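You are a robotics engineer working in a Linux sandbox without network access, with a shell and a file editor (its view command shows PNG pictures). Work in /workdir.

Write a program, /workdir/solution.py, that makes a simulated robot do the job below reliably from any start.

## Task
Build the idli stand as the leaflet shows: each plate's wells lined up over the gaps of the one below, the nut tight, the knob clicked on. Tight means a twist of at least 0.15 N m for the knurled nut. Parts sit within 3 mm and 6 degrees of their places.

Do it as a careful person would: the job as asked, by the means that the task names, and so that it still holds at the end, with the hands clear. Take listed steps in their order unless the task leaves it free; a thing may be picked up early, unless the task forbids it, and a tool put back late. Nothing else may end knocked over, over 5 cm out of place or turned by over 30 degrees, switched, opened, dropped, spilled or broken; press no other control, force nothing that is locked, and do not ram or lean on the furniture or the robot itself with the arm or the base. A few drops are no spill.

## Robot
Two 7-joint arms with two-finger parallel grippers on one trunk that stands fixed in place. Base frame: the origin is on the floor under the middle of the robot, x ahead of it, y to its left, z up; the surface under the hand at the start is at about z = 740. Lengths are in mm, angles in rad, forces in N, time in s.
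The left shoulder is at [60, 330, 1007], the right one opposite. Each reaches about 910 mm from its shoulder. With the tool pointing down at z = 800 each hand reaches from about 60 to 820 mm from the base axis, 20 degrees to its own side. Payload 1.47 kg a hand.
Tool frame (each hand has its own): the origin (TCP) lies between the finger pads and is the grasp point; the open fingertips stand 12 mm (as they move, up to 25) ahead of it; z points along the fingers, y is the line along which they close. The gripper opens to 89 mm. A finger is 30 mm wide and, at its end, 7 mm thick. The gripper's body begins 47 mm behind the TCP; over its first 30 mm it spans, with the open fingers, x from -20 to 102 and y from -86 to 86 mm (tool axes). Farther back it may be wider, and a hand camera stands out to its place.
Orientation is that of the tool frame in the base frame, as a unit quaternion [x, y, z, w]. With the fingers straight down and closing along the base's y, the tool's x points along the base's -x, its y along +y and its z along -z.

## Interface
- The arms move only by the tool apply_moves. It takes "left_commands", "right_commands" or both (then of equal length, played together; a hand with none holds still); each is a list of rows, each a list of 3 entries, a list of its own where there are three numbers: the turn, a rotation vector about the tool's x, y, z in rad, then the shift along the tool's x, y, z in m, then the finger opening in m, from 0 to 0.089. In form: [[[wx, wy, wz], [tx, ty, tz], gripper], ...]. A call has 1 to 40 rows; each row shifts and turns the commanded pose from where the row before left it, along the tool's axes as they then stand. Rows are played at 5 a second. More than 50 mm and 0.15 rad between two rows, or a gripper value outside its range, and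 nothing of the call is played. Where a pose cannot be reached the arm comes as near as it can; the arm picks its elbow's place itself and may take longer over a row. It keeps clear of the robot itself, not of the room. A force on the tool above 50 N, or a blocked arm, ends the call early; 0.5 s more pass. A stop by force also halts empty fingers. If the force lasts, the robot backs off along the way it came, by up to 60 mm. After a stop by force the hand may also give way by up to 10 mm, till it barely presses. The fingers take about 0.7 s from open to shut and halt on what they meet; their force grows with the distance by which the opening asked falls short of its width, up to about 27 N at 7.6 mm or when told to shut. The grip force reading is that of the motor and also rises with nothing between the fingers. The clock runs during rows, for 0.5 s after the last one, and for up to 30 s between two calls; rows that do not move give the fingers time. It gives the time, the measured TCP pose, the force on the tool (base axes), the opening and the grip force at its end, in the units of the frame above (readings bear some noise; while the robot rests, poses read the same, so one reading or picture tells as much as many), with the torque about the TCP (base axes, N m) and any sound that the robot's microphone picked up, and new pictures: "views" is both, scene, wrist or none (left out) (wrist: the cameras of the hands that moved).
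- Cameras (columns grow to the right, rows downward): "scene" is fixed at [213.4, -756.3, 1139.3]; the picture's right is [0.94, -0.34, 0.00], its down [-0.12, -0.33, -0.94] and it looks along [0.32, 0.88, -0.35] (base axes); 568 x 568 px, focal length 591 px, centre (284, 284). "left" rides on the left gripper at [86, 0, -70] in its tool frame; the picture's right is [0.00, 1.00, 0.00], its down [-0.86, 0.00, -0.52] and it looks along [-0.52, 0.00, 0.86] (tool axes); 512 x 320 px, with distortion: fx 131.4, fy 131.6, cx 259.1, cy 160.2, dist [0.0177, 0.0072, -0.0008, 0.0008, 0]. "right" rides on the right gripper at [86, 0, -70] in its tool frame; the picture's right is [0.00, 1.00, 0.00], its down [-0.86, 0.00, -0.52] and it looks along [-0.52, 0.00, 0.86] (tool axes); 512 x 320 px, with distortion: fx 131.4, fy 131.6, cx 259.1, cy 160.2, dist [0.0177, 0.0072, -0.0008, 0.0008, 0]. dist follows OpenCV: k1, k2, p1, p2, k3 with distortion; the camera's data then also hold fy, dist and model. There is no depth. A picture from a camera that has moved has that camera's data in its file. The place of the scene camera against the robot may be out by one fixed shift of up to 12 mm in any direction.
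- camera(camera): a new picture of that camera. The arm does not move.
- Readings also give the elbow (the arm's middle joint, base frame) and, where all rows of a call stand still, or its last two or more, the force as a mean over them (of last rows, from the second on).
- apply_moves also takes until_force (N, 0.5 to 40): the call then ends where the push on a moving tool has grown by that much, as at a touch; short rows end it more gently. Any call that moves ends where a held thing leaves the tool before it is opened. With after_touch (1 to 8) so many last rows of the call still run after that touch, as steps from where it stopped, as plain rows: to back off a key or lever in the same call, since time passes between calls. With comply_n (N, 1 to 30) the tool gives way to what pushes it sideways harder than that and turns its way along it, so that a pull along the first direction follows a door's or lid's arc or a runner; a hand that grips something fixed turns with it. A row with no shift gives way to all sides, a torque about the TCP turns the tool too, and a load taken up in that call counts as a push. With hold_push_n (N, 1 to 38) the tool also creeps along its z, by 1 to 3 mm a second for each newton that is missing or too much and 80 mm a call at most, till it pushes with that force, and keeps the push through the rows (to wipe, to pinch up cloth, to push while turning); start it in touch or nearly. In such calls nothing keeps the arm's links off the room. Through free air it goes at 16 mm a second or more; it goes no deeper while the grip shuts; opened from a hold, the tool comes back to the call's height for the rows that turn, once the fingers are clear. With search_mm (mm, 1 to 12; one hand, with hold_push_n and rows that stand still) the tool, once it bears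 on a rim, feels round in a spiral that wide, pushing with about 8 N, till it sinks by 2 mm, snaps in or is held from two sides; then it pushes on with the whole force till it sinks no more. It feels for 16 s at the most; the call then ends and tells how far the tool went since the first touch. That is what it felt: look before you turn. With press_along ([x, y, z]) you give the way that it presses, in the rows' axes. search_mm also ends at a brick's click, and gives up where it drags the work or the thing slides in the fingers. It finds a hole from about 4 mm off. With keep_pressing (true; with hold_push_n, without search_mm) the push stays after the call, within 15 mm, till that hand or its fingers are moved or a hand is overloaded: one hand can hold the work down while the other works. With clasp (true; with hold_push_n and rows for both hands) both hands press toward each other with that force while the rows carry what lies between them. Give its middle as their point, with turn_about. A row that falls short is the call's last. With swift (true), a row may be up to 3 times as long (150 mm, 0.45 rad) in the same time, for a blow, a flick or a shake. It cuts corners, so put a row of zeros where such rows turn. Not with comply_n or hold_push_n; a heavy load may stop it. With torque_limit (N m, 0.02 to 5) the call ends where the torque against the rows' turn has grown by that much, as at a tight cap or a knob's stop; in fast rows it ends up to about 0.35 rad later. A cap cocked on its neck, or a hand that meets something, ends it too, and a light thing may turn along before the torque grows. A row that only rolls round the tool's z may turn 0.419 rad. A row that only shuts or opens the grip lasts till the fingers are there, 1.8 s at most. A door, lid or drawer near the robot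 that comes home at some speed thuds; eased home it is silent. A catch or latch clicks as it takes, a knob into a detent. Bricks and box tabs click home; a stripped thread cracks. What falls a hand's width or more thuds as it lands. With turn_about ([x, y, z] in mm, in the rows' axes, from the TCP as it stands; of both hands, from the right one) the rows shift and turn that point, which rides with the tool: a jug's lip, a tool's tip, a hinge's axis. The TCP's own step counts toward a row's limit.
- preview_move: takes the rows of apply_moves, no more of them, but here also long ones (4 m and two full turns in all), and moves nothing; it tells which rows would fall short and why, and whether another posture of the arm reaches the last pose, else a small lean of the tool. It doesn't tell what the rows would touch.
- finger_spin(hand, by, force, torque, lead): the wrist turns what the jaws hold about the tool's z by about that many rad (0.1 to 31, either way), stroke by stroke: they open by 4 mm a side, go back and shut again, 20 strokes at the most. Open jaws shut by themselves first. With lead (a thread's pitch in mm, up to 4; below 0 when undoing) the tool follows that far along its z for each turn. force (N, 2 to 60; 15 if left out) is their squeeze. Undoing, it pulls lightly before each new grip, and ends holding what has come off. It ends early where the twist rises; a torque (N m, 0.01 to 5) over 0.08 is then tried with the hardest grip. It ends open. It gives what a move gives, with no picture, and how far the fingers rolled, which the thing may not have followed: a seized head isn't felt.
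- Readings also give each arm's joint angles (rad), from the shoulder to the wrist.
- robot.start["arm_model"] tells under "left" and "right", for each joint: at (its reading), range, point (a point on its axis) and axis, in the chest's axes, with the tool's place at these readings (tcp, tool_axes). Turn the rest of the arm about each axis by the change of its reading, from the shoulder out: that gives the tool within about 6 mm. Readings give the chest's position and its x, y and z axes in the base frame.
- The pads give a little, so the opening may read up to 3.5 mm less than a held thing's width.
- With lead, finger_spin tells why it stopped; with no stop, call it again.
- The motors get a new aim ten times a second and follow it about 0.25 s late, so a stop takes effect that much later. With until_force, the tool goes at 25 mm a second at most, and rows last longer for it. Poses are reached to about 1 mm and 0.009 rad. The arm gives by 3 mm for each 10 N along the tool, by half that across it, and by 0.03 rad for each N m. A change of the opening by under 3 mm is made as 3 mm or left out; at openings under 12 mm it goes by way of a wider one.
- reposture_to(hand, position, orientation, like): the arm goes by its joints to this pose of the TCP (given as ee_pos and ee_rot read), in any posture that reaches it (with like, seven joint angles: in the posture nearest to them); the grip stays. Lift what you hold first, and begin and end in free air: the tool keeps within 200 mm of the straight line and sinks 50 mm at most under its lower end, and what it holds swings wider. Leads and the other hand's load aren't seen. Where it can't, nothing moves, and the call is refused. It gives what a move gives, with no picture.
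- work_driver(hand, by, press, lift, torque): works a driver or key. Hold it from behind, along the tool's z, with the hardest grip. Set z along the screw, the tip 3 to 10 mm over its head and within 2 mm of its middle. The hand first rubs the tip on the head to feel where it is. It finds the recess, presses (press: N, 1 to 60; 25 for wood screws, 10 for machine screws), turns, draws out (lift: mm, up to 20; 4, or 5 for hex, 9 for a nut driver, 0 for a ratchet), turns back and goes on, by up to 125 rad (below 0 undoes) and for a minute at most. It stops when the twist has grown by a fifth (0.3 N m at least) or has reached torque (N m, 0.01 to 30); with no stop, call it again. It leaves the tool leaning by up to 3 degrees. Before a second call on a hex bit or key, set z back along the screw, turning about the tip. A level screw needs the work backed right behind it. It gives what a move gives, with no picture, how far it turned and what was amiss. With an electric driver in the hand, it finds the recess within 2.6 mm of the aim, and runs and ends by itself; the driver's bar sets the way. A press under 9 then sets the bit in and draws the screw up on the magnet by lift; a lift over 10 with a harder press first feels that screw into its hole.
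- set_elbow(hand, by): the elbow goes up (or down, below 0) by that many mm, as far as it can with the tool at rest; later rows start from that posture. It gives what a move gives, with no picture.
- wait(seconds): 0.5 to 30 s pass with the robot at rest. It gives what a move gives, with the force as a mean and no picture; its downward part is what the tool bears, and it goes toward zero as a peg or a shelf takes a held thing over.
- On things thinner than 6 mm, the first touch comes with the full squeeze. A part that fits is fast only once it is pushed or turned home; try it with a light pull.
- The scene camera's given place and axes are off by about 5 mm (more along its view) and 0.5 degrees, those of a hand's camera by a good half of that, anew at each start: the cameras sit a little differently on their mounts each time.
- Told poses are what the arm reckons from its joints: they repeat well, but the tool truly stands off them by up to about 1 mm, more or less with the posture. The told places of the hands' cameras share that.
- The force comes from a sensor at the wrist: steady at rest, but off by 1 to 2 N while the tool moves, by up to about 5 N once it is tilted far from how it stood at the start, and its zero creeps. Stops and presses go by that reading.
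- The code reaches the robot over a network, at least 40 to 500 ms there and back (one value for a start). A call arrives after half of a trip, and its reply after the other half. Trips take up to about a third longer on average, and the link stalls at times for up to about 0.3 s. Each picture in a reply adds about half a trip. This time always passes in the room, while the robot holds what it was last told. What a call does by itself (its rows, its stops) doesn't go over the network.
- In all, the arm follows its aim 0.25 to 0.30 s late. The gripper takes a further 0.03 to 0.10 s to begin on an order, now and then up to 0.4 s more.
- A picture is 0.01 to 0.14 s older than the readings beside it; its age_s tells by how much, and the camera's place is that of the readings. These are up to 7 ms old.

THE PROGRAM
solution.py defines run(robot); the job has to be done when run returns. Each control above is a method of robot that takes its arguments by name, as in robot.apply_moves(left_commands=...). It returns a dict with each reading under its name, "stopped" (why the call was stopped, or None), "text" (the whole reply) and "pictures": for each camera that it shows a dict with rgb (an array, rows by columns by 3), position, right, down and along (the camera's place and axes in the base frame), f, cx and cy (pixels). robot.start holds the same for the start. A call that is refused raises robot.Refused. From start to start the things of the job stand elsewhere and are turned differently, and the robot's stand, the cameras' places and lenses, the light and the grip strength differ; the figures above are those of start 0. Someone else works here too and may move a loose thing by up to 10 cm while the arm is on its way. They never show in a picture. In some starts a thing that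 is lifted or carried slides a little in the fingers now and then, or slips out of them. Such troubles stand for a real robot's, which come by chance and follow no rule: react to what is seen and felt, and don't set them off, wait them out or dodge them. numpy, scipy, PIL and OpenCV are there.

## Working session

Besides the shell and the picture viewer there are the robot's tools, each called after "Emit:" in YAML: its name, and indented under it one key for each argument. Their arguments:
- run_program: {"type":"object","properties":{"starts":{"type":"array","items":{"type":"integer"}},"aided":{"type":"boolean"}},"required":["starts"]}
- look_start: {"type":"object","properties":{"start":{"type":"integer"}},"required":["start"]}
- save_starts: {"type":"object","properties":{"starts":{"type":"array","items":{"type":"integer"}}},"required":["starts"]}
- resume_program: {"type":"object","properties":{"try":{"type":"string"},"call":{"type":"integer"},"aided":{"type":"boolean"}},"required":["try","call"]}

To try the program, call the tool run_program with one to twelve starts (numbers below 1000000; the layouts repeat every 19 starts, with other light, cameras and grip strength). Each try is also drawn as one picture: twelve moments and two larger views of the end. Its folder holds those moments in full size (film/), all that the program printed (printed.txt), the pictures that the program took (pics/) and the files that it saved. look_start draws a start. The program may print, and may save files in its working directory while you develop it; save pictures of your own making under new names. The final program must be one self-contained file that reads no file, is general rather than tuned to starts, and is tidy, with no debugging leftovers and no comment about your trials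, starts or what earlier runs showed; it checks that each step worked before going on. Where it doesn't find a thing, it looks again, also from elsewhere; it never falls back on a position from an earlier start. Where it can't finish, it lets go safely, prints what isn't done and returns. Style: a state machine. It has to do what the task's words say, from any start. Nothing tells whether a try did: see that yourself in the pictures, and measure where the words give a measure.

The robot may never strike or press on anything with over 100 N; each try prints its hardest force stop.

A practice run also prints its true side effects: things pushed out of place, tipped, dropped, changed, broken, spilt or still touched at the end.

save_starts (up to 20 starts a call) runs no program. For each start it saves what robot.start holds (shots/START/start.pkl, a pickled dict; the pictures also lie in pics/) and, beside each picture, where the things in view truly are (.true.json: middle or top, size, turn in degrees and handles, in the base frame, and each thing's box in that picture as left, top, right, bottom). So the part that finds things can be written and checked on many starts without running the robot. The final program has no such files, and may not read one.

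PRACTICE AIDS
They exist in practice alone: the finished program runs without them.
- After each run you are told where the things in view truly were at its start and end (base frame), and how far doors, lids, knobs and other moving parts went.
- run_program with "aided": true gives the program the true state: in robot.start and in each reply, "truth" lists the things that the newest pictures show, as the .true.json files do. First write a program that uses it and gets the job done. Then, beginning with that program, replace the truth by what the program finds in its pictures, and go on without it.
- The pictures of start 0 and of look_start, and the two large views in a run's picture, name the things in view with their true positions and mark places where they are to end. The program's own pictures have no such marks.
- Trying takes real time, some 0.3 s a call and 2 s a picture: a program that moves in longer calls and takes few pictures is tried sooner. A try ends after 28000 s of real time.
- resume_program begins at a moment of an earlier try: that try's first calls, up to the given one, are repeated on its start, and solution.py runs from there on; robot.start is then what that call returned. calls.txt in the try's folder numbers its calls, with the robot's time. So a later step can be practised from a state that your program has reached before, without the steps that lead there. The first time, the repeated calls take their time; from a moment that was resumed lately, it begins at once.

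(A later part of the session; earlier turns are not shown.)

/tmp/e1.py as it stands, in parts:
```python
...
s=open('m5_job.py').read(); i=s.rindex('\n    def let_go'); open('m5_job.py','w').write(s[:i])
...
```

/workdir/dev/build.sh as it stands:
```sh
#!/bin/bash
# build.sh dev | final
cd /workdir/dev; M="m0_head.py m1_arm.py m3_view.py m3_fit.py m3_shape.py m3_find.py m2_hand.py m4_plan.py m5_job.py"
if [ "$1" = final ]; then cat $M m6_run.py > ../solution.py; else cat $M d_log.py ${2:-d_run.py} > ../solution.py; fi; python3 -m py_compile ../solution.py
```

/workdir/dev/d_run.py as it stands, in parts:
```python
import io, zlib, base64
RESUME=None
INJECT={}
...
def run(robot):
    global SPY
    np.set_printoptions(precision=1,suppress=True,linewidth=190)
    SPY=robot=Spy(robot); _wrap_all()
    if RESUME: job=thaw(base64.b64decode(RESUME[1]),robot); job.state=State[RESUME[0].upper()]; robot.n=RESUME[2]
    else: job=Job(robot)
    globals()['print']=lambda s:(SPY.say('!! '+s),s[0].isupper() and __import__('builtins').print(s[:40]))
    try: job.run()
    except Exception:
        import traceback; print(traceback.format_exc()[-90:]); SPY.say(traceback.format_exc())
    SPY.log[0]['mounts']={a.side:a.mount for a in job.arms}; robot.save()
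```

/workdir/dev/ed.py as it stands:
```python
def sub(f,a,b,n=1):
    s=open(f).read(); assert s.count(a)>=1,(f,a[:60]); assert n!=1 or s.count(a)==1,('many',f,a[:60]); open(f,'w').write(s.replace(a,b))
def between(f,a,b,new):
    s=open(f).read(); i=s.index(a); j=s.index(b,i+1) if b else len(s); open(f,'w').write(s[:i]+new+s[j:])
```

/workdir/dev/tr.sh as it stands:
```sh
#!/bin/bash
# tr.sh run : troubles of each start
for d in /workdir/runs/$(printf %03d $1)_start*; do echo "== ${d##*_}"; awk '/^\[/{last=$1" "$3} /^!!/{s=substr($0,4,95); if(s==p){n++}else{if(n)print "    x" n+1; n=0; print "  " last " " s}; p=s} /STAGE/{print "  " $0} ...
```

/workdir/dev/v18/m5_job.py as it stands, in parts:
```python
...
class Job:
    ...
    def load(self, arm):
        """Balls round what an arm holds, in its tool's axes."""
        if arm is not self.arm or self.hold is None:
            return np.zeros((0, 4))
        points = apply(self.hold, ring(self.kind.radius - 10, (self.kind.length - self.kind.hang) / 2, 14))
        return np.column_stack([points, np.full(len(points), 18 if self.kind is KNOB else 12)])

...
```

```bash
cd /workdir/dev; cat > resume.py <<'EOF'
# resume.py run start call [start call ...] : builds solution.py to go on from the last state change at or before that call
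import sys,glob,pickle,base64,os
run,*a=map(int,sys.argv[1:]); R=[]
for st,c in zip(a[::2],a[1::2]):
    L=pickle.load(open(glob.glob(f'/workdir/runs/{run:03d}_start{st}/log.pkl')[0],'rb'))
    e=[e for e in L if e['call']<=c and 'snap' in e][-1]
    R.append((e['snap'][0],base64.b64encode(e['snap'][1]).decode(),e['call'],list(e['left_ee_pos'])+list(e['right_ee_pos'])+[e['clock']]))
    print(st,'resume at call',e['call'],e['snap'][0],'t',e['clock'])
os.system('./build.sh dev'); open('../solution.py','a').write('\nRESUMES=%r\n'%(R,))
EOF
cat > /tmp/e.py <<'EOF'
import sys; sys.path.insert(0,'.')
from ed import *
sub('d_run.py','RESUME=None','RESUMES=[]')
sub('d_run.py','    if RESUME: job','''    s=robot.start; RESUME=min(RESUMES,key=lambda r:np.linalg.norm(np.r_[s['left_ee_pos'],s['right_ee_pos'],s['clock']]-r[3]),default=None)
    if RESUME: job''')
EOF
python3 /tmp/e.py; for s in 154 155 162 166 167; do echo == $s; grep  "\[1[12] \|INJECT" /workdir/runs/031_start$s/trace.txt | head -14 | cut -c1-110; done
```

```text
== 154
[11 t1012 c415 cpu0] release 
[11 t1012 c415 cpu1] choose nut right [695.1  70.  755. ] cost 0.62 
[11 t1030 c421 cpu1] approach 
[11 t1040 c426 cpu0] grasp open 26.1
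[11 t1044 c428 cpu0] recover 
[11 t1137 c477 cpu2] survey [587.9 220.5] n(643,90) k(719,-183)
[11 t1137 c477 cpu1] choose nut right [642.5  90.  755. ] cost 0.59 
[11 t1157 c484 cpu1] approach 
[11 t1169 c490 cpu0] recover 
[11 t1276 c546 cpu3] survey [587.5 220.1] n(645,92) k(721,-184)
[11 t1276 c546 cpu1] choose nut right [645.   92.5 755. ] cost 0.60 
[11 t1297 c553 cpu1] approach 
[11 t1307 c558 cpu0] grasp open 27.5
!! INJECT nut 82 of 142
== 155
[11 t977 c423 cpu0] release 
[11 t977 c423 cpu1] choose nut right [745.1 -85.  755. ] cost 0.60 
[11 t991 c429 cpu4] approach 
[11 t1002 c434 cpu0] grasp open 25.9
!! INJECT nut 124 of 142
[11 t1014 c439 cpu0] recover 
[11 t1022 c443 cpu0] recover 
[11 t1112 c494 cpu2] survey [633.6  65.4] k(751,-342) n(797,326)
[11 t1112 c494 cpu1] choose nut left [796.8 325.9 746. ] cost 0.64 
[11 t1140 c506 cpu1] approach 
[11 t1140 c506 cpu0] recover 
[11 t1237 c557 cpu2] survey [633.3  65.6] k(749,-342) n(801,325)
[11 t1237 c557 cpu1] choose nut left [801.2 324.6 746. ] cost 0.64 
[11 t1264 c569 cpu1] approach 
== 162
[11 t923 c371 cpu0] release 
[11 t923 c371 cpu1] choose nut right [ 849.1 -345.4  746. ] cost 0.14 STAGE
[11 t944 c380 cpu1] approach 
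[11 t953 c385 cpu0] grasp open 28.0
[11 t966 c389 cpu0] set_down 
[11 t966 c389 cpu1] choose nut right [ 543.  -169.8  752.1] cost 0.61 
[11 t987 c398 cpu0] approach 
[11 t997 c403 cpu0] grasp open 26.0
!! INJECT nut 71 of 142
[11 t1008 c408 cpu0] recover 
[11 t1018 c412 cpu0] recover 
[11 t1121 c468 cpu2] survey [661.    5.6] k(738,-374)
[11 t1121 c468 cpu0] recover 
[11 t1217 c518 cpu2] survey [661.3   5.4] k(737,-375)
== 166
[11 t782 c327 cpu0] release 
[11 t782 c327 cpu1] choose nut right [730.1  20.  755. ] cost 0.60 
[11 t796 c333 cpu2] approach 
[11 t806 c338 cpu0] grasp open 26.9
!! INJECT nut 19 of 142
[11 t815 c343 cpu0] recover 
[11 t902 c393 cpu2] survey [642.5 164.2] k(799,-217)
[11 t902 c393 cpu0] recover 
[11 t994 c447 cpu3] survey [642.4 164.1] k(799,-218)
[11 t994 c447 cpu0] recover 
[11 t1094 c503 cpu3] survey [642.4 164.3] k(798,-216)
[11 t1094 c503 cpu0] recover 
[11 t1177 c550 cpu2] survey [642.4 164.3] k(799,-217)
[11 t1177 c550 cpu0] recover 
== 167
[11 t1028 c424 cpu0] release 
[11 t1028 c424 cpu1] choose nut left [547.5  60.  755. ] cost 0.60 
[11 t1044 c430 cpu3] approach 
[11 t1056 c435 cpu0] grasp open 25.9
!! INJECT nut 39 of 142
[11 t1067 c440 cpu0] recover 
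[11 t1156 c489 cpu3] survey [459.6 210.1] k(495,107) k(540,-190)
[11 t1156 c489 cpu0] recover 
[11 t1257 c542 cpu3] survey [459.6 210.1] k(495,107) k(540,-191)
[11 t1257 c542 cpu0] recover 
[11 t1364 c601 cpu3] survey [459.6 210.1] k(495,107) n(543,-195)
[11 t1364 c601 cpu2] choose nut right [ 542.5 -195.1  755. ] cost 0.64 
[11 t1380 c607 cpu1] approach 
[11 t1380 c607 cpu1] choose nut right [ 539.5 -192.4  772.1] cost 0.75 
```

```bash
cd /workdir/dev; grep -A6 "INJECT" ../runs/031_start154/trace.txt | cut -c1-100; python3 resume.py 31 154 567 155 443 162 412 166 343 167 440
```

```text
!! INJECT nut 82 of 142
!! carry: the nut has left the fingers
[11 t1319 c563 cpu0] recover 
!! regrip: the nut is not on the rod
[11 t1328 c567 cpu0] recover 
     stand [587.7 218.9] yaw 0.0 50
     stand [587.7 218.9] yaw 0.0 50
154 resume at call 567 recover t 1328.1
155 resume at call 443 recover t 1022.3
162 resume at call 412 recover t 1017.5
166 resume at call 343 survey t 815.3
167 resume at call 440 survey t 1066.7
```

```bash
cd /workdir/dev; ./build.sh dev; echo "INJECT=dict(kinds='nk',low=0.4)" >> ../solution.py; mkdir -p v35; cp m*.py v35/
```

```text
(no output)
```

Emit:
run_program:
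  starts: [171,172,173,174,175,176,177,178,179,180,181,184]
  aided: true

```text
start 171: the program ran to its end; ended at 1645 s after 699 calls; force stops 0; side effects: none; picture: runs/035_start171/film.png
truly, at the start (base frame, mm): idli stand foot middle [568.0, 110.0, 832.0], turned -73.0 degrees; idli plate middle [443.0, 461.0, 759.0], turned 100.0 degrees; brass spacer middle [636.0, 512.0, 755.0], turned 145.0 degrees; idli plate middle [443.0, 289.0, 759.0], turned 165.0 degrees; brass spacer middle [585.0, 250.0, 759.0], turned 90.0 degrees; idli plate middle [597.0, 375.0, 759.0], turned 130.0 degrees; brass spacer middle [645.0, 250.0, 759.0], turned 90.0 degrees; idli plate middle [443.0, -69.0, 759.0], turned -170.0 degrees; brass spacer middle [585.0, -30.0, 759.0], turned 90.0 degrees; idli plate middle [443.0, -241.0, 759.0], turned 115.0 degrees; brass spacer middle [565.0, -286.0, 755.0], turned -50.0 degrees; drip hood middle [597.0, -155.0, 759.0], turned 90.0 degrees; knurled nut middle [645.0, -30.0, 755.0], turned 90.0 degrees; black lifting knob middle [645.0, -280.0, 764.0], turned 90.0 degrees; hood board middle [520.0, -155.0, 749.0], turned -90.0 degrees; plate board middle [520.0, 375.0, 749.0], turned -90.0 degrees
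truly, at the end (base frame, mm): idli stand foot middle [570.0, 108.0, 832.0], turned -82.0 degrees; idli plate middle [570.0, 109.0, 838.0], turned 32.0 degrees; idli plate middle [571.0, 108.0, 791.0], turned 155.0 degrees; idli plate middle [571.0, 109.0, 815.0], turned 94.0 degrees; idli plate middle [570.0, 109.0, 767.0], turned -144.0 degrees; idli plate middle [570.0, 108.0, 862.0], turned 92.0 degrees; drip hood middle [570.0, 108.0, 886.0], turned 72.0 degrees; knurled nut middle [570.0, 108.0, 902.0], turned -34.0 degrees; black lifting knob middle [570.0, 108.0, 928.0], turned 167.0 degrees; plate board middle [520.0, 375.0, 749.0], turned -90.0 degrees; folded orange t-shirt middle [535.0, -695.0, 771.0], turned -89.0 degrees; folded white t-shirt middle [545.0, -691.0, 750.0], turned -91.0 degrees
The idli stand is built.

start 172: the program ran to its end; ended at 1779 s after 645 calls; force stops 0; side effects: none; picture: runs/035_start172/film.png
truly, at the start (base frame, mm): idli stand foot middle [482.0, 54.0, 832.0], turned -116.0 degrees; idli plate middle [393.0, 411.0, 759.0], turned 100.0 degrees; brass spacer middle [500.0, 459.0, 755.0], turned 169.0 degrees; idli plate middle [393.0, 239.0, 759.0], turned 165.0 degrees; brass spacer middle [535.0, 200.0, 759.0], turned 90.0 degrees; idli plate middle [547.0, 325.0, 759.0], turned 130.0 degrees; brass spacer middle [595.0, 200.0, 759.0], turned 90.0 degrees; idli plate middle [376.0, -124.0, 759.0], turned -170.0 degrees; brass spacer middle [517.0, -84.0, 759.0], turned 90.0 degrees; idli plate middle [377.0, -296.0, 759.0], turned 115.0 degrees; brass spacer middle [519.0, -334.0, 759.0], turned 90.0 degrees; drip hood middle [530.0, -209.0, 759.0], turned 90.0 degrees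; knurled nut middle [577.0, -83.0, 755.0], turned 90.0 degrees; black lifting knob middle [579.0, -333.0, 764.0], turned 90.0 degrees; hood board middle [453.0, -209.0, 749.0], turned -90.0 degrees; plate board middle [470.0, 325.0, 749.0], turned -90.0 degrees
truly, at the end (base frame, mm): idli stand foot middle [483.0, 54.0, 832.0], turned -117.0 degrees; idli plate middle [483.0, 54.0, 838.0], turned 87.0 degrees; idli plate middle [483.0, 55.0, 767.0], turned 149.0 degrees; idli plate middle [482.0, 54.0, 815.0], turned 147.0 degrees; idli plate middle [483.0, 54.0, 791.0], turned -152.0 degrees; idli plate middle [483.0, 55.0, 862.0], turned 147.0 degrees; drip hood middle [483.0, 55.0, 886.0], turned 106.0 degrees; knurled nut middle [483.0, 54.0, 902.0], turned 63.0 degrees; black lifting knob middle [483.0, 54.0, 928.0], turned 162.0 degrees; plate board middle [470.0, 325.0, 749.0], turned -90.0 degrees; folded orange t-shirt middle [485.0, -744.0, 771.0], turned -89.0 degrees; folded white t-shirt middle [495.0, -740.0, 750.0], turned -91.0 degrees; red napkin middle [627.0, 627.0, 755.0], its own corners [[659.0, 660.0, 741.0], [709.0, 610.0, 741.0], [672.0, 549.0, 741.0], [536.0, 702.0, 741.0]], 32% lying open; hood board middle [453.0, -210.0, 749.0], turned -90.0 degrees
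The idli stand is built.

start 173: the program ran to its end; ended at 2515 s after 1187 calls; force stops 0; side effects: none; picture: runs/035_start173/film.png
truly, at the start (base frame, mm): idli stand foot middle [589.0, 219.0, 832.0], turned -81.0 degrees; idli plate middle [493.0, 561.0, 759.0], turned 100.0 degrees; brass spacer middle [714.0, 605.0, 755.0], turned -167.0 degrees; idli plate middle [493.0, 389.0, 759.0], turned 165.0 degrees; brass spacer middle [658.0, 346.0, 755.0], turned 154.0 degrees; idli plate middle [647.0, 475.0, 759.0], turned 130.0 degrees; brass spacer middle [695.0, 350.0, 759.0], turned 90.0 degrees; idli plate middle [493.0, 31.0, 759.0], turned -170.0 degrees; brass spacer middle [635.0, 70.0, 759.0], turned 90.0 degrees; idli plate middle [493.0, -141.0, 759.0], turned 115.0 degrees; brass spacer middle [660.0, -163.0, 755.0], turned 66.0 degrees; drip hood middle [647.0, -55.0, 759.0], turned 90.0 degrees; knurled nut middle [695.0, 70.0, 755.0], turned 90.0 degrees; black lifting knob middle [718.0, -178.0, 764.0], turned -13.0 degrees; plate board middle [570.0, 475.0, 749.0], turned -90.0 degrees; hood board middle [570.0, -55.0, 749.0], turned -90.0 degrees
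truly, at the end (base frame, mm): idli stand foot middle [589.0, 217.0, 832.0], turned -83.0 degrees; idli plate middle [590.0, 218.0, 838.0], turned 13.0 degrees; idli plate middle [589.0, 218.0, 791.0], turned 133.0 degrees; idli plate middle [589.0, 217.0, 815.0], turned 73.0 degrees; idli plate middle [589.0, 218.0, 767.0], turned -166.0 degrees; idli plate middle [589.0, 217.0, 862.0], turned -167.0 degrees; drip hood middle [589.0, 218.0, 886.0], turned 93.0 degrees; knurled nut middle [589.0, 217.0, 902.0], turned -34.0 degrees; black lifting knob middle [171.0, -79.0, 61.0], turned -132.0 degrees; plate board middle [570.0, 475.0, 749.0], turned -90.0 degrees; folded orange t-shirt middle [585.0, -595.0, 771.0], turned -89.0 degrees; folded white t-shirt middle [595.0, -591.0, 750.0], turned -91.0 degrees
Not done: knob (step 13)

start 174: the program ran to its end; ended at 2398 s after 951 calls; force stops 0; side effects: idli plate was dropped, not set down; idli nut was dropped, not set down; idli plate was dropped, not set down; picture: runs/035_start174/film.png
truly, at the start (base frame, mm): idli stand foot middle [633.0, 64.0, 832.0], turned 90.0 degrees; idli plate middle [543.0, 411.0, 759.0], turned 100.0 degrees; brass spacer middle [714.0, 465.0, 755.0], turned -105.0 degrees; idli plate middle [543.0, 239.0, 759.0], turned 165.0 degrees; brass spacer middle [690.0, 184.0, 757.0], turned 35.0 degrees; idli plate middle [697.0, 325.0, 759.0], turned 130.0 degrees; brass spacer middle [745.0, 200.0, 759.0], turned 90.0 degrees; idli plate middle [542.0, -124.0, 759.0], turned -170.0 degrees; brass spacer middle [881.0, -223.0, 746.0], turned -89.0 degrees; idli plate middle [543.0, -296.0, 759.0], turned 115.0 degrees; brass spacer middle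 [683.0, -317.0, 755.0], turned -149.0 degrees; drip hood middle [697.0, -210.0, 759.0], turned 90.0 degrees; knurled nut middle [744.0, -85.0, 755.0], turned 90.0 degrees; black lifting knob middle [745.0, -335.0, 764.0], turned 90.0 degrees; hood board middle [620.0, -210.0, 749.0], turned -90.0 degrees; plate board middle [620.0, 325.0, 749.0], turned -90.0 degrees
truly, at the end (base frame, mm): idli stand foot middle [633.0, 67.0, 832.0], turned 87.0 degrees; idli plate middle [632.0, 67.0, 838.0], turned 101.0 degrees; idli plate middle [633.0, 67.0, 767.0], turned 160.0 degrees; idli plate middle [633.0, 67.0, 791.0], turned 101.0 degrees; idli plate middle [633.0, 67.0, 814.0], turned 161.0 degrees; idli plate middle [632.0, 67.0, 862.0], turned 161.0 degrees; drip hood middle [632.0, 67.0, 886.0], turned 91.0 degrees; knurled nut middle [633.0, 67.0, 902.0], turned 34.0 degrees; striped tea towel middle [166.0, 830.0, 987.0], its own corners [[307.0, 837.0, 862.0], [32.0, 843.0, 861.0], [32.0, 821.0, 870.0], [305.0, 825.0, 869.0]], 6% lying open; plate board middle [620.0, 325.0, 749.0], turned -90.0 degrees
The idli stand is built.

start 175: the program ran to its end; ended at 1526 s after 642 calls; force stops 0; side effects: none; picture: runs/035_start175/film.png
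truly, at the start (base frame, mm): idli stand foot middle [571.0, 112.0, 832.0], turned -103.0 degrees; idli plate middle [493.0, 461.0, 759.0], turned 100.0 degrees; brass spacer middle [672.0, 535.0, 755.0], turned 15.0 degrees; idli plate middle [493.0, 289.0, 759.0], turned 165.0 degrees; brass spacer middle [635.0, 250.0, 759.0], turned 90.0 degrees; idli plate middle [647.0, 375.0, 759.0], turned 130.0 degrees; brass spacer middle [695.0, 250.0, 759.0], turned 90.0 degrees; idli plate middle [486.0, -71.0, 759.0], turned -171.0 degrees; brass spacer middle [628.0, -34.0, 759.0], turned 89.0 degrees; idli plate middle [482.0, -243.0, 759.0], turned 114.0 degrees; brass spacer middle [748.0, -197.0, 746.0], turned 180.0 degrees; drip hood middle [638.0, -160.0, 759.0], turned 89.0 degrees; knurled nut middle [805.0, -170.0, 746.0], turned -10.0 degrees; black lifting knob middle [675.0, -267.0, 764.0], turned 43.0 degrees; plate board middle [570.0, 375.0, 749.0], turned -90.0 degrees; idli stand leaflet middle [840.0, 110.0, 873.0], turned -90.0 degrees
truly, at the end (base frame, mm): idli stand foot middle [570.0, 112.0, 832.0], turned -105.0 degrees; idli plate middle [571.0, 113.0, 838.0], turned 13.0 degrees; idli plate middle [571.0, 112.0, 791.0], turned 133.0 degrees; idli plate middle [570.0, 112.0, 815.0], turned 72.0 degrees; idli plate middle [571.0, 112.0, 767.0], turned -166.0 degrees; idli plate middle [570.0, 112.0, 862.0], turned -167.0 degrees; drip hood middle [570.0, 112.0, 886.0], turned 79.0 degrees; knurled nut middle [570.0, 112.0, 902.0], turned -92.0 degrees; black lifting knob middle [570.0, 112.0, 928.0], turned 48.0 degrees; plate board middle [570.0, 375.0, 749.0], turned -90.0 degrees; folded orange t-shirt middle [585.0, -694.0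, 771.0], turned -89.0 degrees; folded white t-shirt middle [595.0, -690.0, 750.0], turned -91.0 degrees
The idli stand is built.

start 176: the program ran to its end; ended at 1599 s after 581 calls; force stops 0; side effects: none; picture: runs/035_start176/film.png
truly, at the start (base frame, mm): idli stand foot middle [433.0, 101.0, 832.0], turned -86.0 degrees; idli plate middle [355.0, 547.0, 756.0], turned 40.0 degrees; brass spacer middle [501.0, 537.0, 755.0], turned 1.0 degrees; idli plate middle [343.0, 289.0, 759.0], turned 165.0 degrees; brass spacer middle [492.0, 334.0, 755.0], turned 105.0 degrees; idli plate middle [604.0, 441.0, 756.0], turned -87.0 degrees; brass spacer middle [477.0, 237.0, 758.0], turned 111.0 degrees; idli plate middle [343.0, -69.0, 759.0], turned -170.0 degrees; brass spacer middle [485.0, -30.0, 759.0], turned 90.0 degrees; idli plate middle [343.0, -241.0, 759.0], turned 115.0 degrees; brass spacer middle [596.0, -218.0, 746.0], turned 75.0 degrees; drip hood middle [497.0, -155.0, 759.0], turned 90.0 degrees; knurled nut middle [560.0, -27.0, 755.0], turned -142.0 degrees; black lifting knob middle [545.0, -280.0, 764.0], turned 90.0 degrees; plate board middle [420.0, 375.0, 749.0], turned -90.0 degrees; hood board middle [420.0, -155.0, 749.0], turned -90.0 degrees
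truly, at the end (base frame, mm): idli stand foot middle [433.0, 101.0, 832.0], turned -89.0 degrees; idli plate middle [432.0, 101.0, 839.0], turned 102.0 degrees; idli plate middle [433.0, 101.0, 767.0], turned 163.0 degrees; idli plate middle [433.0, 101.0, 863.0], turned -77.0 degrees; idli plate middle [432.0, 101.0, 791.0], turned -137.0 degrees; idli plate middle [432.0, 102.0, 815.0], turned 43.0 degrees; drip hood middle [432.0, 101.0, 886.0], turned 92.0 degrees; knurled nut middle [433.0, 101.0, 902.0], turned 135.0 degrees; plate board middle [420.0, 375.0, 749.0], turned -90.0 degrees; folded orange t-shirt middle [435.0, -695.0, 771.0], turned -89.0 degrees; folded white t-shirt middle [445.0, -690.0, 750.0], turned -91.0 degrees; red napkin middle [577.0, 677.0, 755.0], its own corners [[609.0, 710.0, 741.0], [659.0, 660.0, 741.0], [622.0, 599.0, 741.0], [486.0, 752.0, 741.0]], 32% lying open; hood board middle [421.0, -155.0, 749.0], turned -90.0 degrees
The idli stand is built.

start 177: the program ran to its end; ended at 3829 s after 1525 calls; force stops 0; side effects: none; picture: runs/035_start177/film.png
truly, at the start (base frame, mm): idli stand foot middle [542.0, 146.0, 832.0], turned 87.0 degrees; idli plate middle [404.0, 566.0, 758.0], turned 9.0 degrees; brass spacer middle [573.0, 585.0, 755.0], turned 9.0 degrees; idli plate middle [443.0, 339.0, 759.0], turned 165.0 degrees; brass spacer middle [608.0, 293.0, 755.0], turned -41.0 degrees; idli plate middle [597.0, 425.0, 759.0], turned 130.0 degrees; brass spacer middle [645.0, 300.0, 759.0], turned 90.0 degrees; idli plate middle [437.0, -17.0, 759.0], turned -171.0 degrees; brass spacer middle [638.0, 32.0, 755.0], turned 44.0 degrees; idli plate middle [434.0, -189.0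, 759.0], turned 114.0 degrees; brass spacer middle [575.0, -230.0, 759.0], turned 89.0 degrees; drip hood middle [589.0, -106.0, 759.0], turned 89.0 degrees; knurled nut middle [705.0, -140.0, 746.0], turned -15.0 degrees; black lifting knob middle [685.0, -236.0, 755.0], turned 102.0 degrees; plate board middle [520.0, 425.0, 749.0], turned -90.0 degrees; hood board middle [512.0, -104.0, 749.0], turned -91.0 degrees
truly, at the end (base frame, mm): idli stand foot middle [542.0, 146.0, 832.0], turned 72.0 degrees; idli plate middle [543.0, 146.0, 863.0], turned -60.0 degrees; idli plate middle [543.0, 146.0, 791.0], turned 120.0 degrees; idli plate middle [542.0, 146.0, 839.0], turned 120.0 degrees; idli plate middle [543.0, 146.0, 767.0], turned -180.0 degrees; idli plate middle [542.0, 145.0, 815.0], turned 57.0 degrees; drip hood middle [542.0, 146.0, 887.0], turned 70.0 degrees; knurled nut middle [542.0, 146.0, 903.0], turned -36.0 degrees; black lifting knob middle [439.0, -17.0, 766.0], turned -63.0 degrees; plate board middle [520.0, 425.0, 749.0], turned -90.0 degrees; folded orange t-shirt middle [535.0, -644.0, 771.0], turned -89.0 degrees; folded white t-shirt middle [545.0, -640.0, 750.0], turned -91.0 degrees
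Not done: knob (step 13)

start 178: the program ran to its end; ended at 2653 s after 1164 calls; force stops 0; side effects: none; picture: runs/035_start178/film.png
truly, at the start (base frame, mm): idli stand foot middle [524.0, 162.0, 832.0], turned -92.0 degrees; idli plate middle [443.0, 511.0, 759.0], turned 100.0 degrees; brass spacer middle [633.0, 577.0, 755.0], turned -11.0 degrees; idli plate middle [443.0, 339.0, 759.0], turned 165.0 degrees; brass spacer middle [585.0, 300.0, 759.0], turned 90.0 degrees; idli plate middle [597.0, 425.0, 759.0], turned 130.0 degrees; brass spacer middle [645.0, 300.0, 759.0], turned 90.0 degrees; idli plate middle [443.0, -19.0, 759.0], turned -170.0 degrees; brass spacer middle [585.0, 20.0, 759.0], turned 90.0 degrees; idli plate middle [443.0, -191.0, 759.0], turned 115.0 degrees; brass spacer middle [585.0, -230.0, 759.0], turned 90.0 degrees; drip hood middle [597.0, -105.0, 759.0], turned 90.0 degrees; knurled nut middle [645.0, 20.0, 755.0], turned 90.0 degrees; black lifting knob middle [692.0, -218.0, 755.0], turned 122.0 degrees; plate board middle [520.0, 425.0, 749.0], turned -90.0 degrees; hood board middle [520.0, -105.0, 749.0], turned -90.0 degrees
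truly, at the end (base frame, mm): idli stand foot middle [525.0, 161.0, 832.0], turned -94.0 degrees; idli plate middle [525.0, 161.0, 862.0], turned 57.0 degrees; idli plate middle [525.0, 161.0, 815.0], turned 178.0 degrees; idli plate middle [526.0, 161.0, 839.0], turned 118.0 degrees; idli plate middle [526.0, 161.0, 767.0], turned 179.0 degrees; idli plate middle [525.0, 162.0, 791.0], turned 118.0 degrees; drip hood middle [526.0, 161.0, 886.0], turned 79.0 degrees; knurled nut middle [525.0, 161.0, 902.0], turned -54.0 degrees; plate board middle [520.0, 425.0, 749.0], turned -90.0 degrees; folded orange t-shirt middle [535.0, -645.0, 771.0], turned -89.0 degrees; folded white t-shirt middle [545.0, -641.0, 750.0], turned -91.0 degrees
Not done: knob (step 13)

start 179: the program ran to its end; ended at 2304 s after 1077 calls; force stops 0; side effects: idli knob on the floor; picture: runs/035_start179/film.png
truly, at the start (base frame, mm): idli stand foot middle [599.0, 114.0, 832.0], turned -94.0 degrees; idli plate middle [446.0, 481.0, 759.0], turned -104.0 degrees; brass spacer middle [667.0, 537.0, 755.0], turned -131.0 degrees; idli plate middle [493.0, 289.0, 759.0], turned 165.0 degrees; brass spacer middle [635.0, 250.0, 759.0], turned 90.0 degrees; idli plate middle [647.0, 375.0, 759.0], turned 130.0 degrees; brass spacer middle [695.0, 250.0, 759.0], turned 90.0 degrees; idli plate middle [493.0, -69.0, 759.0], turned -170.0 degrees; brass spacer middle [635.0, -30.0, 759.0], turned 90.0 degrees; idli plate middle [493.0, -241.0, 759.0], turned 115.0 degrees; brass spacer middle [651.0, -278.0, 758.0], turned 36.0 degrees; drip hood middle [647.0, -155.0, 759.0], turned 90.0 degrees; knurled nut middle [691.0, -18.0, 755.0], turned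 121.0 degrees; black lifting knob middle [803.0, -283.0, 755.0], turned 176.0 degrees; hood board middle [570.0, -155.0, 749.0], turned -90.0 degrees; plate board middle [570.0, 375.0, 749.0], turned -90.0 degrees
truly, at the end (base frame, mm): idli stand foot middle [600.0, 113.0, 832.0], turned -97.0 degrees; idli plate middle [600.0, 113.0, 862.0], turned 158.0 degrees; idli plate middle [600.0, 114.0, 767.0], turned 161.0 degrees; idli plate middle [600.0, 113.0, 839.0], turned 99.0 degrees; idli plate middle [600.0, 113.0, 791.0], turned -140.0 degrees; idli plate middle [600.0, 114.0, 815.0], turned 159.0 degrees; drip hood middle [600.0, 113.0, 886.0], turned 90.0 degrees; knurled nut middle [600.0, 113.0, 902.0], turned 33.0 degrees; black lifting knob middle [323.0, 77.0, 17.0], turned -56.0 degrees; plate board middle [570.0, 375.0, 749.0], turned -90.0 degrees; folded orange t-shirt middle [585.0, -694.0, 771.0], turned -89.0 degrees; folded white t-shirt middle [595.0, -690.0, 750.0], turned -91.0 degrees
Not done: knob (step 13)

start 180: the program ran to its end; ended at 1461 s after 588 calls; force stops 0; side effects: none; picture: runs/035_start180/film.png
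truly, at the start (base frame, mm): idli stand foot middle [440.0, 66.0, 832.0], turned -9.0 degrees; idli plate middle [393.0, 411.0, 759.0], turned 100.0 degrees; brass spacer middle [620.0, 496.0, 751.0], turned -15.0 degrees; idli plate middle [393.0, 239.0, 759.0], turned 165.0 degrees; brass spacer middle [548.0, 192.0, 758.0], turned -150.0 degrees; idli plate middle [547.0, 325.0, 759.0], turned 130.0 degrees; brass spacer middle [595.0, 200.0, 759.0], turned 90.0 degrees; idli plate middle [391.0, -114.0, 759.0], turned -172.0 degrees; brass spacer middle [534.0, -80.0, 759.0], turned 88.0 degrees; idli plate middle [386.0, -286.0, 759.0], turned 113.0 degrees; brass spacer middle [526.0, -330.0, 759.0], turned 88.0 degrees; drip hood middle [542.0, -205.0, 759.0], turned 88.0 degrees; knurled nut middle [743.0, -261.0, 746.0], turned -148.0 degrees; black lifting knob middle [600.0, -335.0, 764.0], turned 106.0 degrees; hood board middle [465.0, -203.0, 749.0], turned -92.0 degrees; plate board middle [470.0, 325.0, 749.0], turned -90.0 degrees
truly, at the end (base frame, mm): idli stand foot middle [441.0, 69.0, 832.0], turned -12.0 degrees; idli plate middle [442.0, 68.0, 839.0], turned 102.0 degrees; idli plate middle [441.0, 69.0, 767.0], turned 162.0 degrees; idli plate middle [442.0, 69.0, 815.0], turned 161.0 degrees; idli plate middle [442.0, 69.0, 791.0], turned -138.0 degrees; idli plate middle [441.0, 68.0, 863.0], turned 161.0 degrees; drip hood middle [441.0, 69.0, 887.0], turned 89.0 degrees; knurled nut middle [441.0, 69.0, 903.0], turned -153.0 degrees; black lifting knob middle [441.0, 69.0, 928.0], turned 51.0 degrees; plate board middle [470.0, 325.0, 749.0], turned -90.0 degrees; folded orange t-shirt middle [485.0, -744.0, 771.0], turned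 -89.0 degrees; folded white t-shirt middle [495.0, -740.0, 750.0], turned -91.0 degrees; red napkin middle [627.0, 627.0, 755.0], its own corners [[659.0, 660.0, 741.0], [709.0, 610.0, 741.0], [672.0, 549.0, 741.0], [536.0, 702.0, 741.0]], 32% lying open; hood board middle [465.0, -203.0, 749.0], turned -92.0 degrees
The idli stand is built.

start 181: the program ran to its end; ended at 1990 s after 1024 calls; force stops 0; side effects: none; picture: runs/035_start181/film.png
truly, at the start (base frame, mm): idli stand foot middle [661.0, 5.0, 832.0], turned -10.0 degrees; idli plate middle [500.0, 374.0, 759.0], turned 174.0 degrees; brass spacer middle [627.0, 408.0, 755.0], turned -118.0 degrees; idli plate middle [543.0, 189.0, 759.0], turned 165.0 degrees; brass spacer middle [685.0, 150.0, 759.0], turned 90.0 degrees; idli plate middle [697.0, 275.0, 759.0], turned 130.0 degrees; brass spacer middle [761.0, 146.0, 757.0], turned 94.0 degrees; idli plate middle [543.0, -169.0, 759.0], turned -170.0 degrees; brass spacer middle [685.0, -130.0, 759.0], turned 90.0 degrees; idli plate middle [543.0, -341.0, 759.0], turned 115.0 degrees; brass spacer middle [685.0, -380.0, 759.0], turned 90.0 degrees; drip hood middle [697.0, -255.0, 759.0], turned 90.0 degrees; knurled nut middle [849.0, -344.0, 746.0], turned -110.0 degrees; black lifting knob middle [737.0, -373.0, 764.0], turned 42.0 degrees; plate board middle [620.0, 275.0, 749.0], turned -90.0 degrees; hood board middle [620.0, -255.0, 749.0], turned -90.0 degrees
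truly, at the end (base frame, mm): idli stand foot middle [660.0, 4.0, 832.0], turned -10.0 degrees; idli plate middle [660.0, 4.0, 815.0], turned -180.0 degrees; idli plate middle [660.0, 4.0, 767.0], turned 180.0 degrees; brass spacer middle [725.0, 29.0, 749.0], turned -2.0 degrees; idli plate middle [660.0, 4.0, 839.0], turned 120.0 degrees; idli plate middle [659.0, 4.0, 791.0], turned -121.0 degrees; idli plate middle [659.0, 4.0, 863.0], turned -179.0 degrees; drip hood middle [697.0, -255.0, 759.0], turned 90.0 degrees; knurled nut middle [849.0, -344.0, 746.0], turned -110.0 degrees; black lifting knob middle [737.0, -373.0, 764.0], turned 42.0 degrees; plate board middle [620.0, 275.0, 749.0], turned -90.0 degrees; hood board middle [620.0, -255.0, 749.0], turned -90.0 degrees
Not done: spacer (step 10), hood (step 1

start 184: the program ran to its end; ended at 2579 s after 1289 calls; force stops 0; side effects: none; picture: runs/035_start184/film.png
truly, at the start (base frame, mm): idli stand foot middle [661.0, 201.0, 832.0], turned -88.0 degrees; idli plate middle [543.0, 561.0, 759.0], turned 100.0 degrees; brass spacer middle [668.0, 634.0, 755.0], turned 157.0 degrees; idli plate middle [478.0, 226.0, 750.0], turned -77.0 degrees; brass spacer middle [688.0, 332.0, 755.0], turned -84.0 degrees; idli plate middle [697.0, 475.0, 759.0], turned 130.0 degrees; brass spacer middle [745.0, 335.0, 758.0], turned 173.0 degrees; idli plate middle [527.0, 29.0, 759.0], turned -170.0 degrees; brass spacer middle [668.0, 69.0, 759.0], turned 90.0 degrees; idli plate middle [528.0, -143.0, 759.0], turned 115.0 degrees; brass spacer middle [652.0, -184.0, 755.0], turned -10.0 degrees; drip hood middle [681.0, -56.0, 759.0], turned 90.0 degrees; knurled nut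 middle [728.0, 69.0, 755.0], turned 90.0 degrees; black lifting knob middle [789.0, -165.0, 755.0], turned -84.0 degrees; hood board middle [604.0, -57.0, 749.0], turned -90.0 degrees; plate board middle [620.0, 475.0, 749.0], turned -90.0 degrees
truly, at the end (base frame, mm): idli stand foot middle [662.0, 198.0, 832.0], turned -99.0 degrees; idli plate middle [663.0, 198.0, 815.0], turned 64.0 degrees; idli plate middle [663.0, 198.0, 791.0], turned -115.0 degrees; idli plate middle [662.0, 198.0, 838.0], turned 124.0 degrees; idli plate middle [662.0, 198.0, 767.0], turned -175.0 degrees; idli plate middle [662.0, 199.0, 862.0], turned -177.0 degrees; drip hood middle [662.0, 198.0, 886.0], turned 85.0 degrees; knurled nut middle [662.0, 198.0, 902.0], turned -93.0 degrees; black lifting knob middle [95.0, 140.0, 61.0], turned -167.0 degrees; plate board middle [620.0, 475.0, 749.0], turned -90.0 degrees; folded orange t-shirt middle [635.0, -595.0, 771.0], turned -89.0 degrees; folded white t-shirt middle [645.0, -591.0, 750.0], turned -91.0 degrees
Not done: knob (step 13)
```

```bash
cd /workdir/dev; ./tr.sh 35
```

```text
== start171
  [4 c186 seat: the plate has left the fingers
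  [11 c390 grasp: the nut has left the fingers
  [11 c455 INJECT low nut 9 of 10
  [11 c455 carry: the nut has left the fingers
  [12 c593 INJECT knob 118 of 145
  [12 c593 carry: the knob has left the fingers
  [12 c598 regrip: the knob is not on the rod
  [12 t1512 c652 cpu10] choose knob right [486.6 270.9 763.4] cost 1.14 STAGE
  [13 c696 The idli stand is built.
== start172
  [11 c376 INJECT nut 82 of 142
  [11 c376 carry: the nut has left the fingers
  [11 c381 regrip: the nut is not on the rod
  [11 t1208 c467 cpu12] choose nut right [482.9  55.9 903. ] cost 0.84 STAGE
  [12 c559 INJECT low knob 4 of 20
  [12 c559 carry: the knob has left the fingers
  [13 c643 The idli stand is built.
== start173
  [9 c301 approach: the spacer is not where it was seen
  [11 c414 INJECT nut 48 of 142
  [11 c414 carry: the nut has left the fingers
  [11 t1063 c469 cpu3] choose nut left [691.5 251.7 746. ] cost 1.43 STAGE
  [12 c620 INJECT knob 45 of 145
  [12 c620 carry: the knob has left the fingers
  [12 c673 choose: no knob is in sight and in reach
    x11
  [12 c1182 Not done: knob (step 13)
== start174
  [0 c29 carry: the plate has left the fingers
  [0 c94 grasp: the plate has left the fingers
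  [4 c292 carry: the plate has left the fingers
    x2
  [9 c570 choose: no spacer is in sight and in reach
  [9 t1444 c615 cpu1] choose spacer right [ 872.3 -217.9  746.5] cost 2.49 STAGE
  [11 c698 INJECT nut 50 of 142
  [11 c698 carry: the nut has left the fingers
  [12 c841 INJECT knob 149 of 145
  [12 c841 carry: the knob has left the fingers
  [12 c846 regrip: the knob is not on the rod
  [12 t2247 c905 cpu6] choose knob right [501.6  17.6 753.5] cost 0.86 STAGE
  [13 c949 The idli stand is built.
== start175
  [11 c427 INJECT low nut 7 of 23
  [11 c427 carry: the nut has left the fingers
  [12 c562 INJECT low knob 9 of 20
  [12 c562 carry: the knob has left the fingers
  [13 c639 The idli stand is built.
== start176
  [4 c158 grasp: the plate has left the fingers
  [11 c450 INJECT nut 151 of 142
  [11 c450 carry: the nut has left the fingers
  [12 c494 INJECT low knob 2 of 20
  [12 c494 carry: the knob has left the fingers
  [13 c579 The idli stand is built.
== start177
  [2 c80 grasp: the plate has left the fingers
  [6 c271 carry: the plate has left the fingers
  [6 c275 regrip: the plate is not on the rod
  [6 c341 grasp: the plate has left the fingers
  [8 c465 carry: the plate has left the fingers
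  [11 c621 INJECT nut 85 of 142
  [11 c621 carry: the nut has left the fingers
  [11 c626 regrip: the nut is not on the rod
  [12 c749 carry: the knob has left the fingers
  [12 t2150 c804 cpu7] choose knob right [687.1  11.5 756.5] cost 0.18 STAGE
  [12 c833 approach: the left arm finds no free way
  [12 t2592 c997 cpu9] choose knob left [436.8 -13.4 765.3] cost 1.72 STAGE
  [12 t2757 c1072 cpu9] choose knob left [436.8 -13.3 765.3] cost 2.44 STAGE
  [12 t2941 c1154 cpu13] choose knob right [437.  -13.6 765.3] cost 0.00 STAGE
  [12 t3378 c1338 cpu8] choose knob left [436.8 -13.1 765.4] cost 1.68 STAGE
  [12 t3556 c1419 cpu9] choose knob left [436.5 -13.  765.3] cost 2.37 STAGE
  [12 t3741 c1501 cpu14] choose knob right [436.6 -13.2 765.4] cost 0.00 STAGE
    x8
  [12 c1521 Not done: knob (step 13)
== start178
  [0 c34 carry: the plate has left the fingers
  [11 c458 INJECT low nut 5 of 10
  [11 c458 carry: the nut has left the fingers
  [12 c608 INJECT knob 23 of 145
  [12 c608 carry: the knob has left the fingers
  [12 c660 choose: no knob is in sight and in reach
    x11
  [12 c1160 Not done: knob (step 13)
== start179
  [10 c358 approach: the hood is not where it was seen
  [11 c449 INJECT low nut 5 of 10
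  [11 c449 carry: the nut has left the fingers
  [12 c587 INJECT knob 116 of 145
  [12 c587 carry: the knob has left the fingers
  [12 c592 regrip: the knob is not on the rod
  [12 c638 choose: no knob is in sight and in reach
    x10
  [12 c1072 Not done: knob (step 13)
== start180
  [11 c374 INJECT low nut 15 of 25
  [11 c374 carry: the nut has left the fingers
  [12 c484 INJECT low knob 9 of 22
  [12 c484 carry: the knob has left the fingers
  [12 t1345 c542 cpu11] choose knob right [502.9 -95.3 763.4] cost 0.68 STAGE
  [13 c586 The idli stand is built.
== start181
  [0 c28 carry: the plate has left the fingers
  [3 c193 carry: the spacer has left the fingers
  [9 c463 choose: no spacer is in sight and in reach
    x12
  [9 c1019 Not done: spacer (step 10), hood (step 11), nut (step 12), knob (step 13)
== start184
  [6 c209 carry: the plate has left the fingers
  [6 c277 thread: the plate has left the fingers
  [7 c312 carry: the spacer has left the fingers
  [11 c487 approach: the nut is not where it was seen
  [11 c568 INJECT low nut 13 of 14
  [11 c568 carry: the nut has left the fingers
  [11 t1347 c656 cpu9] choose nut right [662.5 202.3 903. ] cost 0.83 STAGE
  [12 c759 INJECT knob 134 of 145
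  [12 c759 carry: the knob has left the fingers
  [12 c764 regrip: the knob is not on the rod
  [12 c818 choose: no knob is in sight and in reach
    x10
  [12 c1284 Not done: knob (step 13)
```

```bash
cd /workdir/dev; head -150 ../runs/035_start174/trace.txt | grep -v "^     stand\|feel" | cut -c1-170 | head -90
```

```text
[0 t26 c16 cpu5] survey [633.3  63.9] h(691,-209) p(698,325) p(540,-296) p(540,-124) p(544,238) p(544,411) s(745,200) s(690,185) s(712,465) s(677,-315) s(869,-220) n(740,
[0 t26 c16 cpu4] choose plate right [ 540.5 -123.6  761.1] cost 0.87 
     part [ 541.6 -123.7  756.2] tilt 1 [63. 55.]
     part [ 541.6 -123.6  756.2] tilt 1 [63. 54. 55.]
[0 t53 c24 cpu1] approach 
     held [ 0.   0.  -0.2] 6.4 deg [50.]
[0 t63 c29 cpu0] grasp open 19.6
!! carry: the plate has left the fingers
[0 t69 c31 cpu0] recover 
[0 t169 c87 cpu15] survey [632.2  66.1] h(696,-209) p(695,324) p(541,-297) p(542,239) p(543,411) p(570,-83) s(742,200) s(712,462) s(680,-315) s(690,185) s(869,-227) n(743
[0 t169 c87 cpu3] choose plate right [570.5 -83.  758.3] cost 0.86 
     part [571.3 -83.5 756. ] tilt 1 [58. 56.]
     part [571.3 -83.5 756.2] tilt 1 [58. 55. 52.]
[0 t202 c94 cpu1] approach 
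!! grasp: the plate has left the fingers
[0 t212 c99 cpu0] recover 
[0 t312 c152 cpu14] survey [632.3  65.1] h(696,-209) p(695,324) p(541,-295) p(571,-84) p(543,411) p(544,239) s(745,200) s(712,465) s(680,-315) s(690,185) s(871,-221) n(74
[0 t312 c152 cpu4] choose plate right [543.8 238.9 759.7] cost 0.86 
     part [542.  239.6 755.9] tilt 1 [60. 55.]
     part [541.9 239.6 756.2] tilt 1 [60. 54. 48.]
[0 t347 c160 cpu1] approach 
     held [0.  0.  0.3] 0.2 deg [51.]
[0 t357 c165 cpu0] grasp open 20.7
     held [-0. -0.  0.] 0.0 deg [50.]
     held [ 0.   0.  -0.1] 0.1 deg [50.]
[0 t366 c168 cpu1] carry 
[0 t377 c173 cpu0] thread [632.5  65.6 918. ] 
     held [ 0.  0. -0.] 0.1 deg [52.]
     held [0.  0.  0.2] 0.1 deg [54.]
[0 t407 c182 cpu1] seat [633.3  67.1 765.1] 
[1 t412 c184 cpu0] release 
[1 t412 c184 cpu4] choose spacer left [689.9 185.  755.5] cost 0.55 
     part [690.5 182.9 750.1] tilt 15 [83. 83.]
[1 t440 c195 cpu4] approach 
[1 t440 c195 cpu4] choose spacer left [745.7 197.2 758.6] cost 0.57 
     part [745.6 197.4 752.3] tilt 0 [85. 85.]
     part [745.6 197.2 752.2] tilt 0 [85. 84. 84.]
[1 t465 c201 cpu4] approach 
     held [0.  0.  0.2] 0.0 deg [77.]
[1 t475 c206 cpu0] grasp open 18.9
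     held [0.  0.  0.1] 0.0 deg [78.]
     held [ 0.   0.  -0.1] 0.0 deg [73.]
[1 t483 c209 cpu1] carry 
[1 t495 c214 cpu0] thread [633.9  62.7 916.8] 
[1 t521 c221 cpu0] seat [634.   63.4 775.5] 
[2 t525 c223 cpu0] release 
[2 t525 c223 cpu2] choose plate left [694.9 324.1 762.9] cost 0.92 
     part [697.6 325.9 757.6] tilt 0 [75. 72.]
     part [697.7 326.  757.3] tilt 0 [75. 71. 62.]
[2 t546 c232 cpu1] approach 
     held [-0. -0.  0.] 5.3 deg [63.]
[2 t557 c237 cpu0] grasp open 19.6
     held [0.  0.  0.1] 0.1 deg [63.]
     held [ 0.  0. -0.] 0.1 deg [66.]
[2 t567 c240 cpu1] carry 
[2 t579 c245 cpu0] thread [634.4  67.7 916.7] 
     held [-0.  0.  0.] 0.1 deg [67.]
[2 t594 c249 cpu0] seat [634.1  67.6 789.2] 
[3 t599 c251 cpu0] release 
[3 t599 c251 cpu3] choose spacer left [712.3 464.8 755.5] cost 0.62 
     part [715.4 462.8 748.1] tilt 0 [82. 85.]
     part [715.4 462.9 748.3] tilt 0 [82. 84. 82.]
[3 t624 c260 cpu4] approach 
     held [ 0. -0. -0.] 0.0 deg [82.]
[3 t634 c265 cpu0] grasp open 18.9
     held [ 0.   0.  -0.1] 0.0 deg [81.]
     held [ 0.  0. -0.] 0.0 deg [77.]
[3 t644 c268 cpu1] carry 
[3 t656 c273 cpu0] thread [633.   64.5 916.5] 
[3 t669 c276 cpu0] seat [633.7  63.3 800.3] 
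[4 t673 c278 cpu0] release 
[4 t673 c278 cpu2] choose plate left [571.3 -83.8 759.7] cost 0.87 
     part [573.2 -83.8 757.5] tilt 0 [74. 74.]
     part [573.1 -83.8 757.5] tilt 0 [74. 74. 72.]
[4 t694 c287 cpu1] approach 
     held [ 0.  -0.  -0.2] 5.0 deg [62.]
[4 t704 c292 cpu0] grasp open 19.6
!! carry: the plate has left the fingers
[4 t710 c294 cpu0] recover 
[4 t795 c342 cpu13] survey [631.4  67.7] h(696,-208) p(542,-296) p(543,411) p(567,-53) s(682,-315) s(690,185) s(878,-220) k(745,-334) n(743,-83)
[4 t795 c342 cpu1] choose plate right [567.3 -52.8 760.9] cost 0.94 
     part [568.  -53.5 760.9] tilt 6 [66. 63.]
     part [568.1 -53.6 761. ] tilt 6 [67. 61. 58.]
[4 t824 c349 cpu1] approach 
     held [ 0.   0.  -0.9] 7.1 deg [47.]
[4 t834 c354 cpu0] grasp open 19.2
     held [-0.  -0.   0.2] 0.2 deg [47.]
     held [ 0.   0.  -0.1] 0.1 deg [47.]
[4 t843 c357 cpu1] carry 
[4 t855 c362 cpu0] thread [632.2  67.3 917.1] 
```

```bash
cd /workdir/dev; grep -l "was dropped" ../runs/*/*.txt 2>/dev/null | head; ls ../runs/035_start174; cat t_drop.py; cat t_slip.py
```

```text
calls.txt
film
film.png
log.pkl
pics
printed.txt
solution.py
trace.txt
# t_drop.py run : where dropped things came to lie
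from t_survey import *
import re
def drops(run,st):
    L=loadrun(run,st); tr=open(f'/workdir/runs/{run:03d}_start{st}/trace.txt').read().split('\n'); out=[]; last=0
    for n,l in enumerate(tr):
        m=re.match(r'\[(\d+) t\d+ c(\d+)',l)
        if m: step,last=int(m[1]),int(m[2])
        if 'left the fingers' in l: out.append((step,last,tr[n-1][10:] if 'INJECT' in tr[n-1] else 'real '+l[3:30]))
    return L,out
if __name__=='__main__':
  run=int(sys.argv[1])
  for st in list(map(int,sys.argv[2:])) or starts(run):
    L,D=drops(run,st); S=list(surveys(L))
    for n,(step,c,what) in enumerate(D):
        nxt=[(i,j) for i,j in S if i>c and (n+1==len(D) or i<=D[n+1][1])]
        if not nxt: print(st,step,c,what,'-> no survey'); continue
        i,j=nxt[0]; w=world_at(L,i).world; k=STEPS[step]
        if len(w.stack)>step: print(st,step,c,what,'-> regripped'); continue
        T=[t for t in truth_of(L[i+1:j]) if KN[t['name']] is k and np.linalg.norm(np.array(t['centre'][:2])-w.stand[:2,3])>4 and all(np.linalg.norm(p.middle-t['centre'])>12 for p in w.parts)]
        later=max(e['extra'].get('step',0) for e in L[j:]+L[-1:])>step
        print(st,step,'c%d'%i,what,'->',[('r%.0f'%np.linalg.norm(np.array(t['centre'][:2])-w.stand[:2,3]),'z%.0f'%t['centre'][2],'tilt%d'%t['tilt']) for t in T],'seat',w.seat_z,'OK' if later else '')
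# slides and drops: true centre of the held thing in the facing frame, changes between pictures
from t_lib import *
n=0
for run in map(int,sys.argv[1:]):
 for st in starts(run):
  L=loadrun(run,st); last=None; out=[]; g=0
  for i,e in enumerate(L):
    kw=e['kw']; c='left' if ('left_commands' in kw or kw.get('hand')=='left') else 'right'
    if c+'_ee_pos' not in e or not e['extra'].get('kind'): continue
    T=placed(twist(np.r_[0,0,0,Rotation.from_quat(e[c+'_ee_rot']).as_rotvec()]),e[c+'_ee_pos'])
    if e['tag']=='grasp' and 'hold' not in e and e[c+'_gripper_force']>10: T0,t0,last=T,e['clock'],None; g+=1; path=0; P=T[:3,3]; continue
    if 'hold' not in e: continue
    path+=np.linalg.norm(T[:3,3]-P); P=T[:3,3]
    w='%s%d %s dt%.0f path%.0f up%.0f'%(e['extra']['kind'][:2],e['extra']['step'],e['tag'][:3]+'/'+e['name'][:3],e['clock']-t0,path,T[2,3]-T0[2,3])
    if 'left the tool' in (e.get('stopped') or '') or e[c+'_opening']<12 and L[i-1].get(c+'_opening',0)>12: out.append('DROP c%d %s'%(e['call'],w)); continue
    if c in e.get('pictures',{}) and e.get('truth') and e[c+'_opening']>10 and e[c+'_gripper_force']>10:
        tip=apply(T,[[0,0,20]])[0]
        ts=[t for t in e['truth'] if KN.get(t['name']) and KN[t['name']].name==e['extra']['kind']]
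        if not ts: continue
        t=min(ts,key=lambda t:np.linalg.norm(t['centre']-tip)); kind=KN[t['name']]
        if np.linalg.norm(t['centre']-tip)>40: continue
        F=placed(turn('z',facing_of(T)),T[:3,3]); now=apply(np.linalg.inv(T),[t['centre']])[0]
        bel=T@e['hold']; dt=t['tilt']-tilt_of(bel)/DEG
        if last is None: last=apply(e['hold'],[[0,0,(kind.length-kind.hang)/2]])[0]+apply(np.linalg.inv(T),[T[:3,3]+UP])[0]; lt=0
        d=F[:3,:3].T@T[:3,:3]@(now-last)
        if np.linalg.norm(d)>2.6 or abs(dt-lt)>3.5: out.append('slide c%d %s %s tilt %d(%.0f)'%(e['call'],w,d.round(0),t['tilt'],tilt_of(bel)/DEG))
        last,lt=now,dt
  print(st,'grasps',g); [print('   ',o) for o in out]
```

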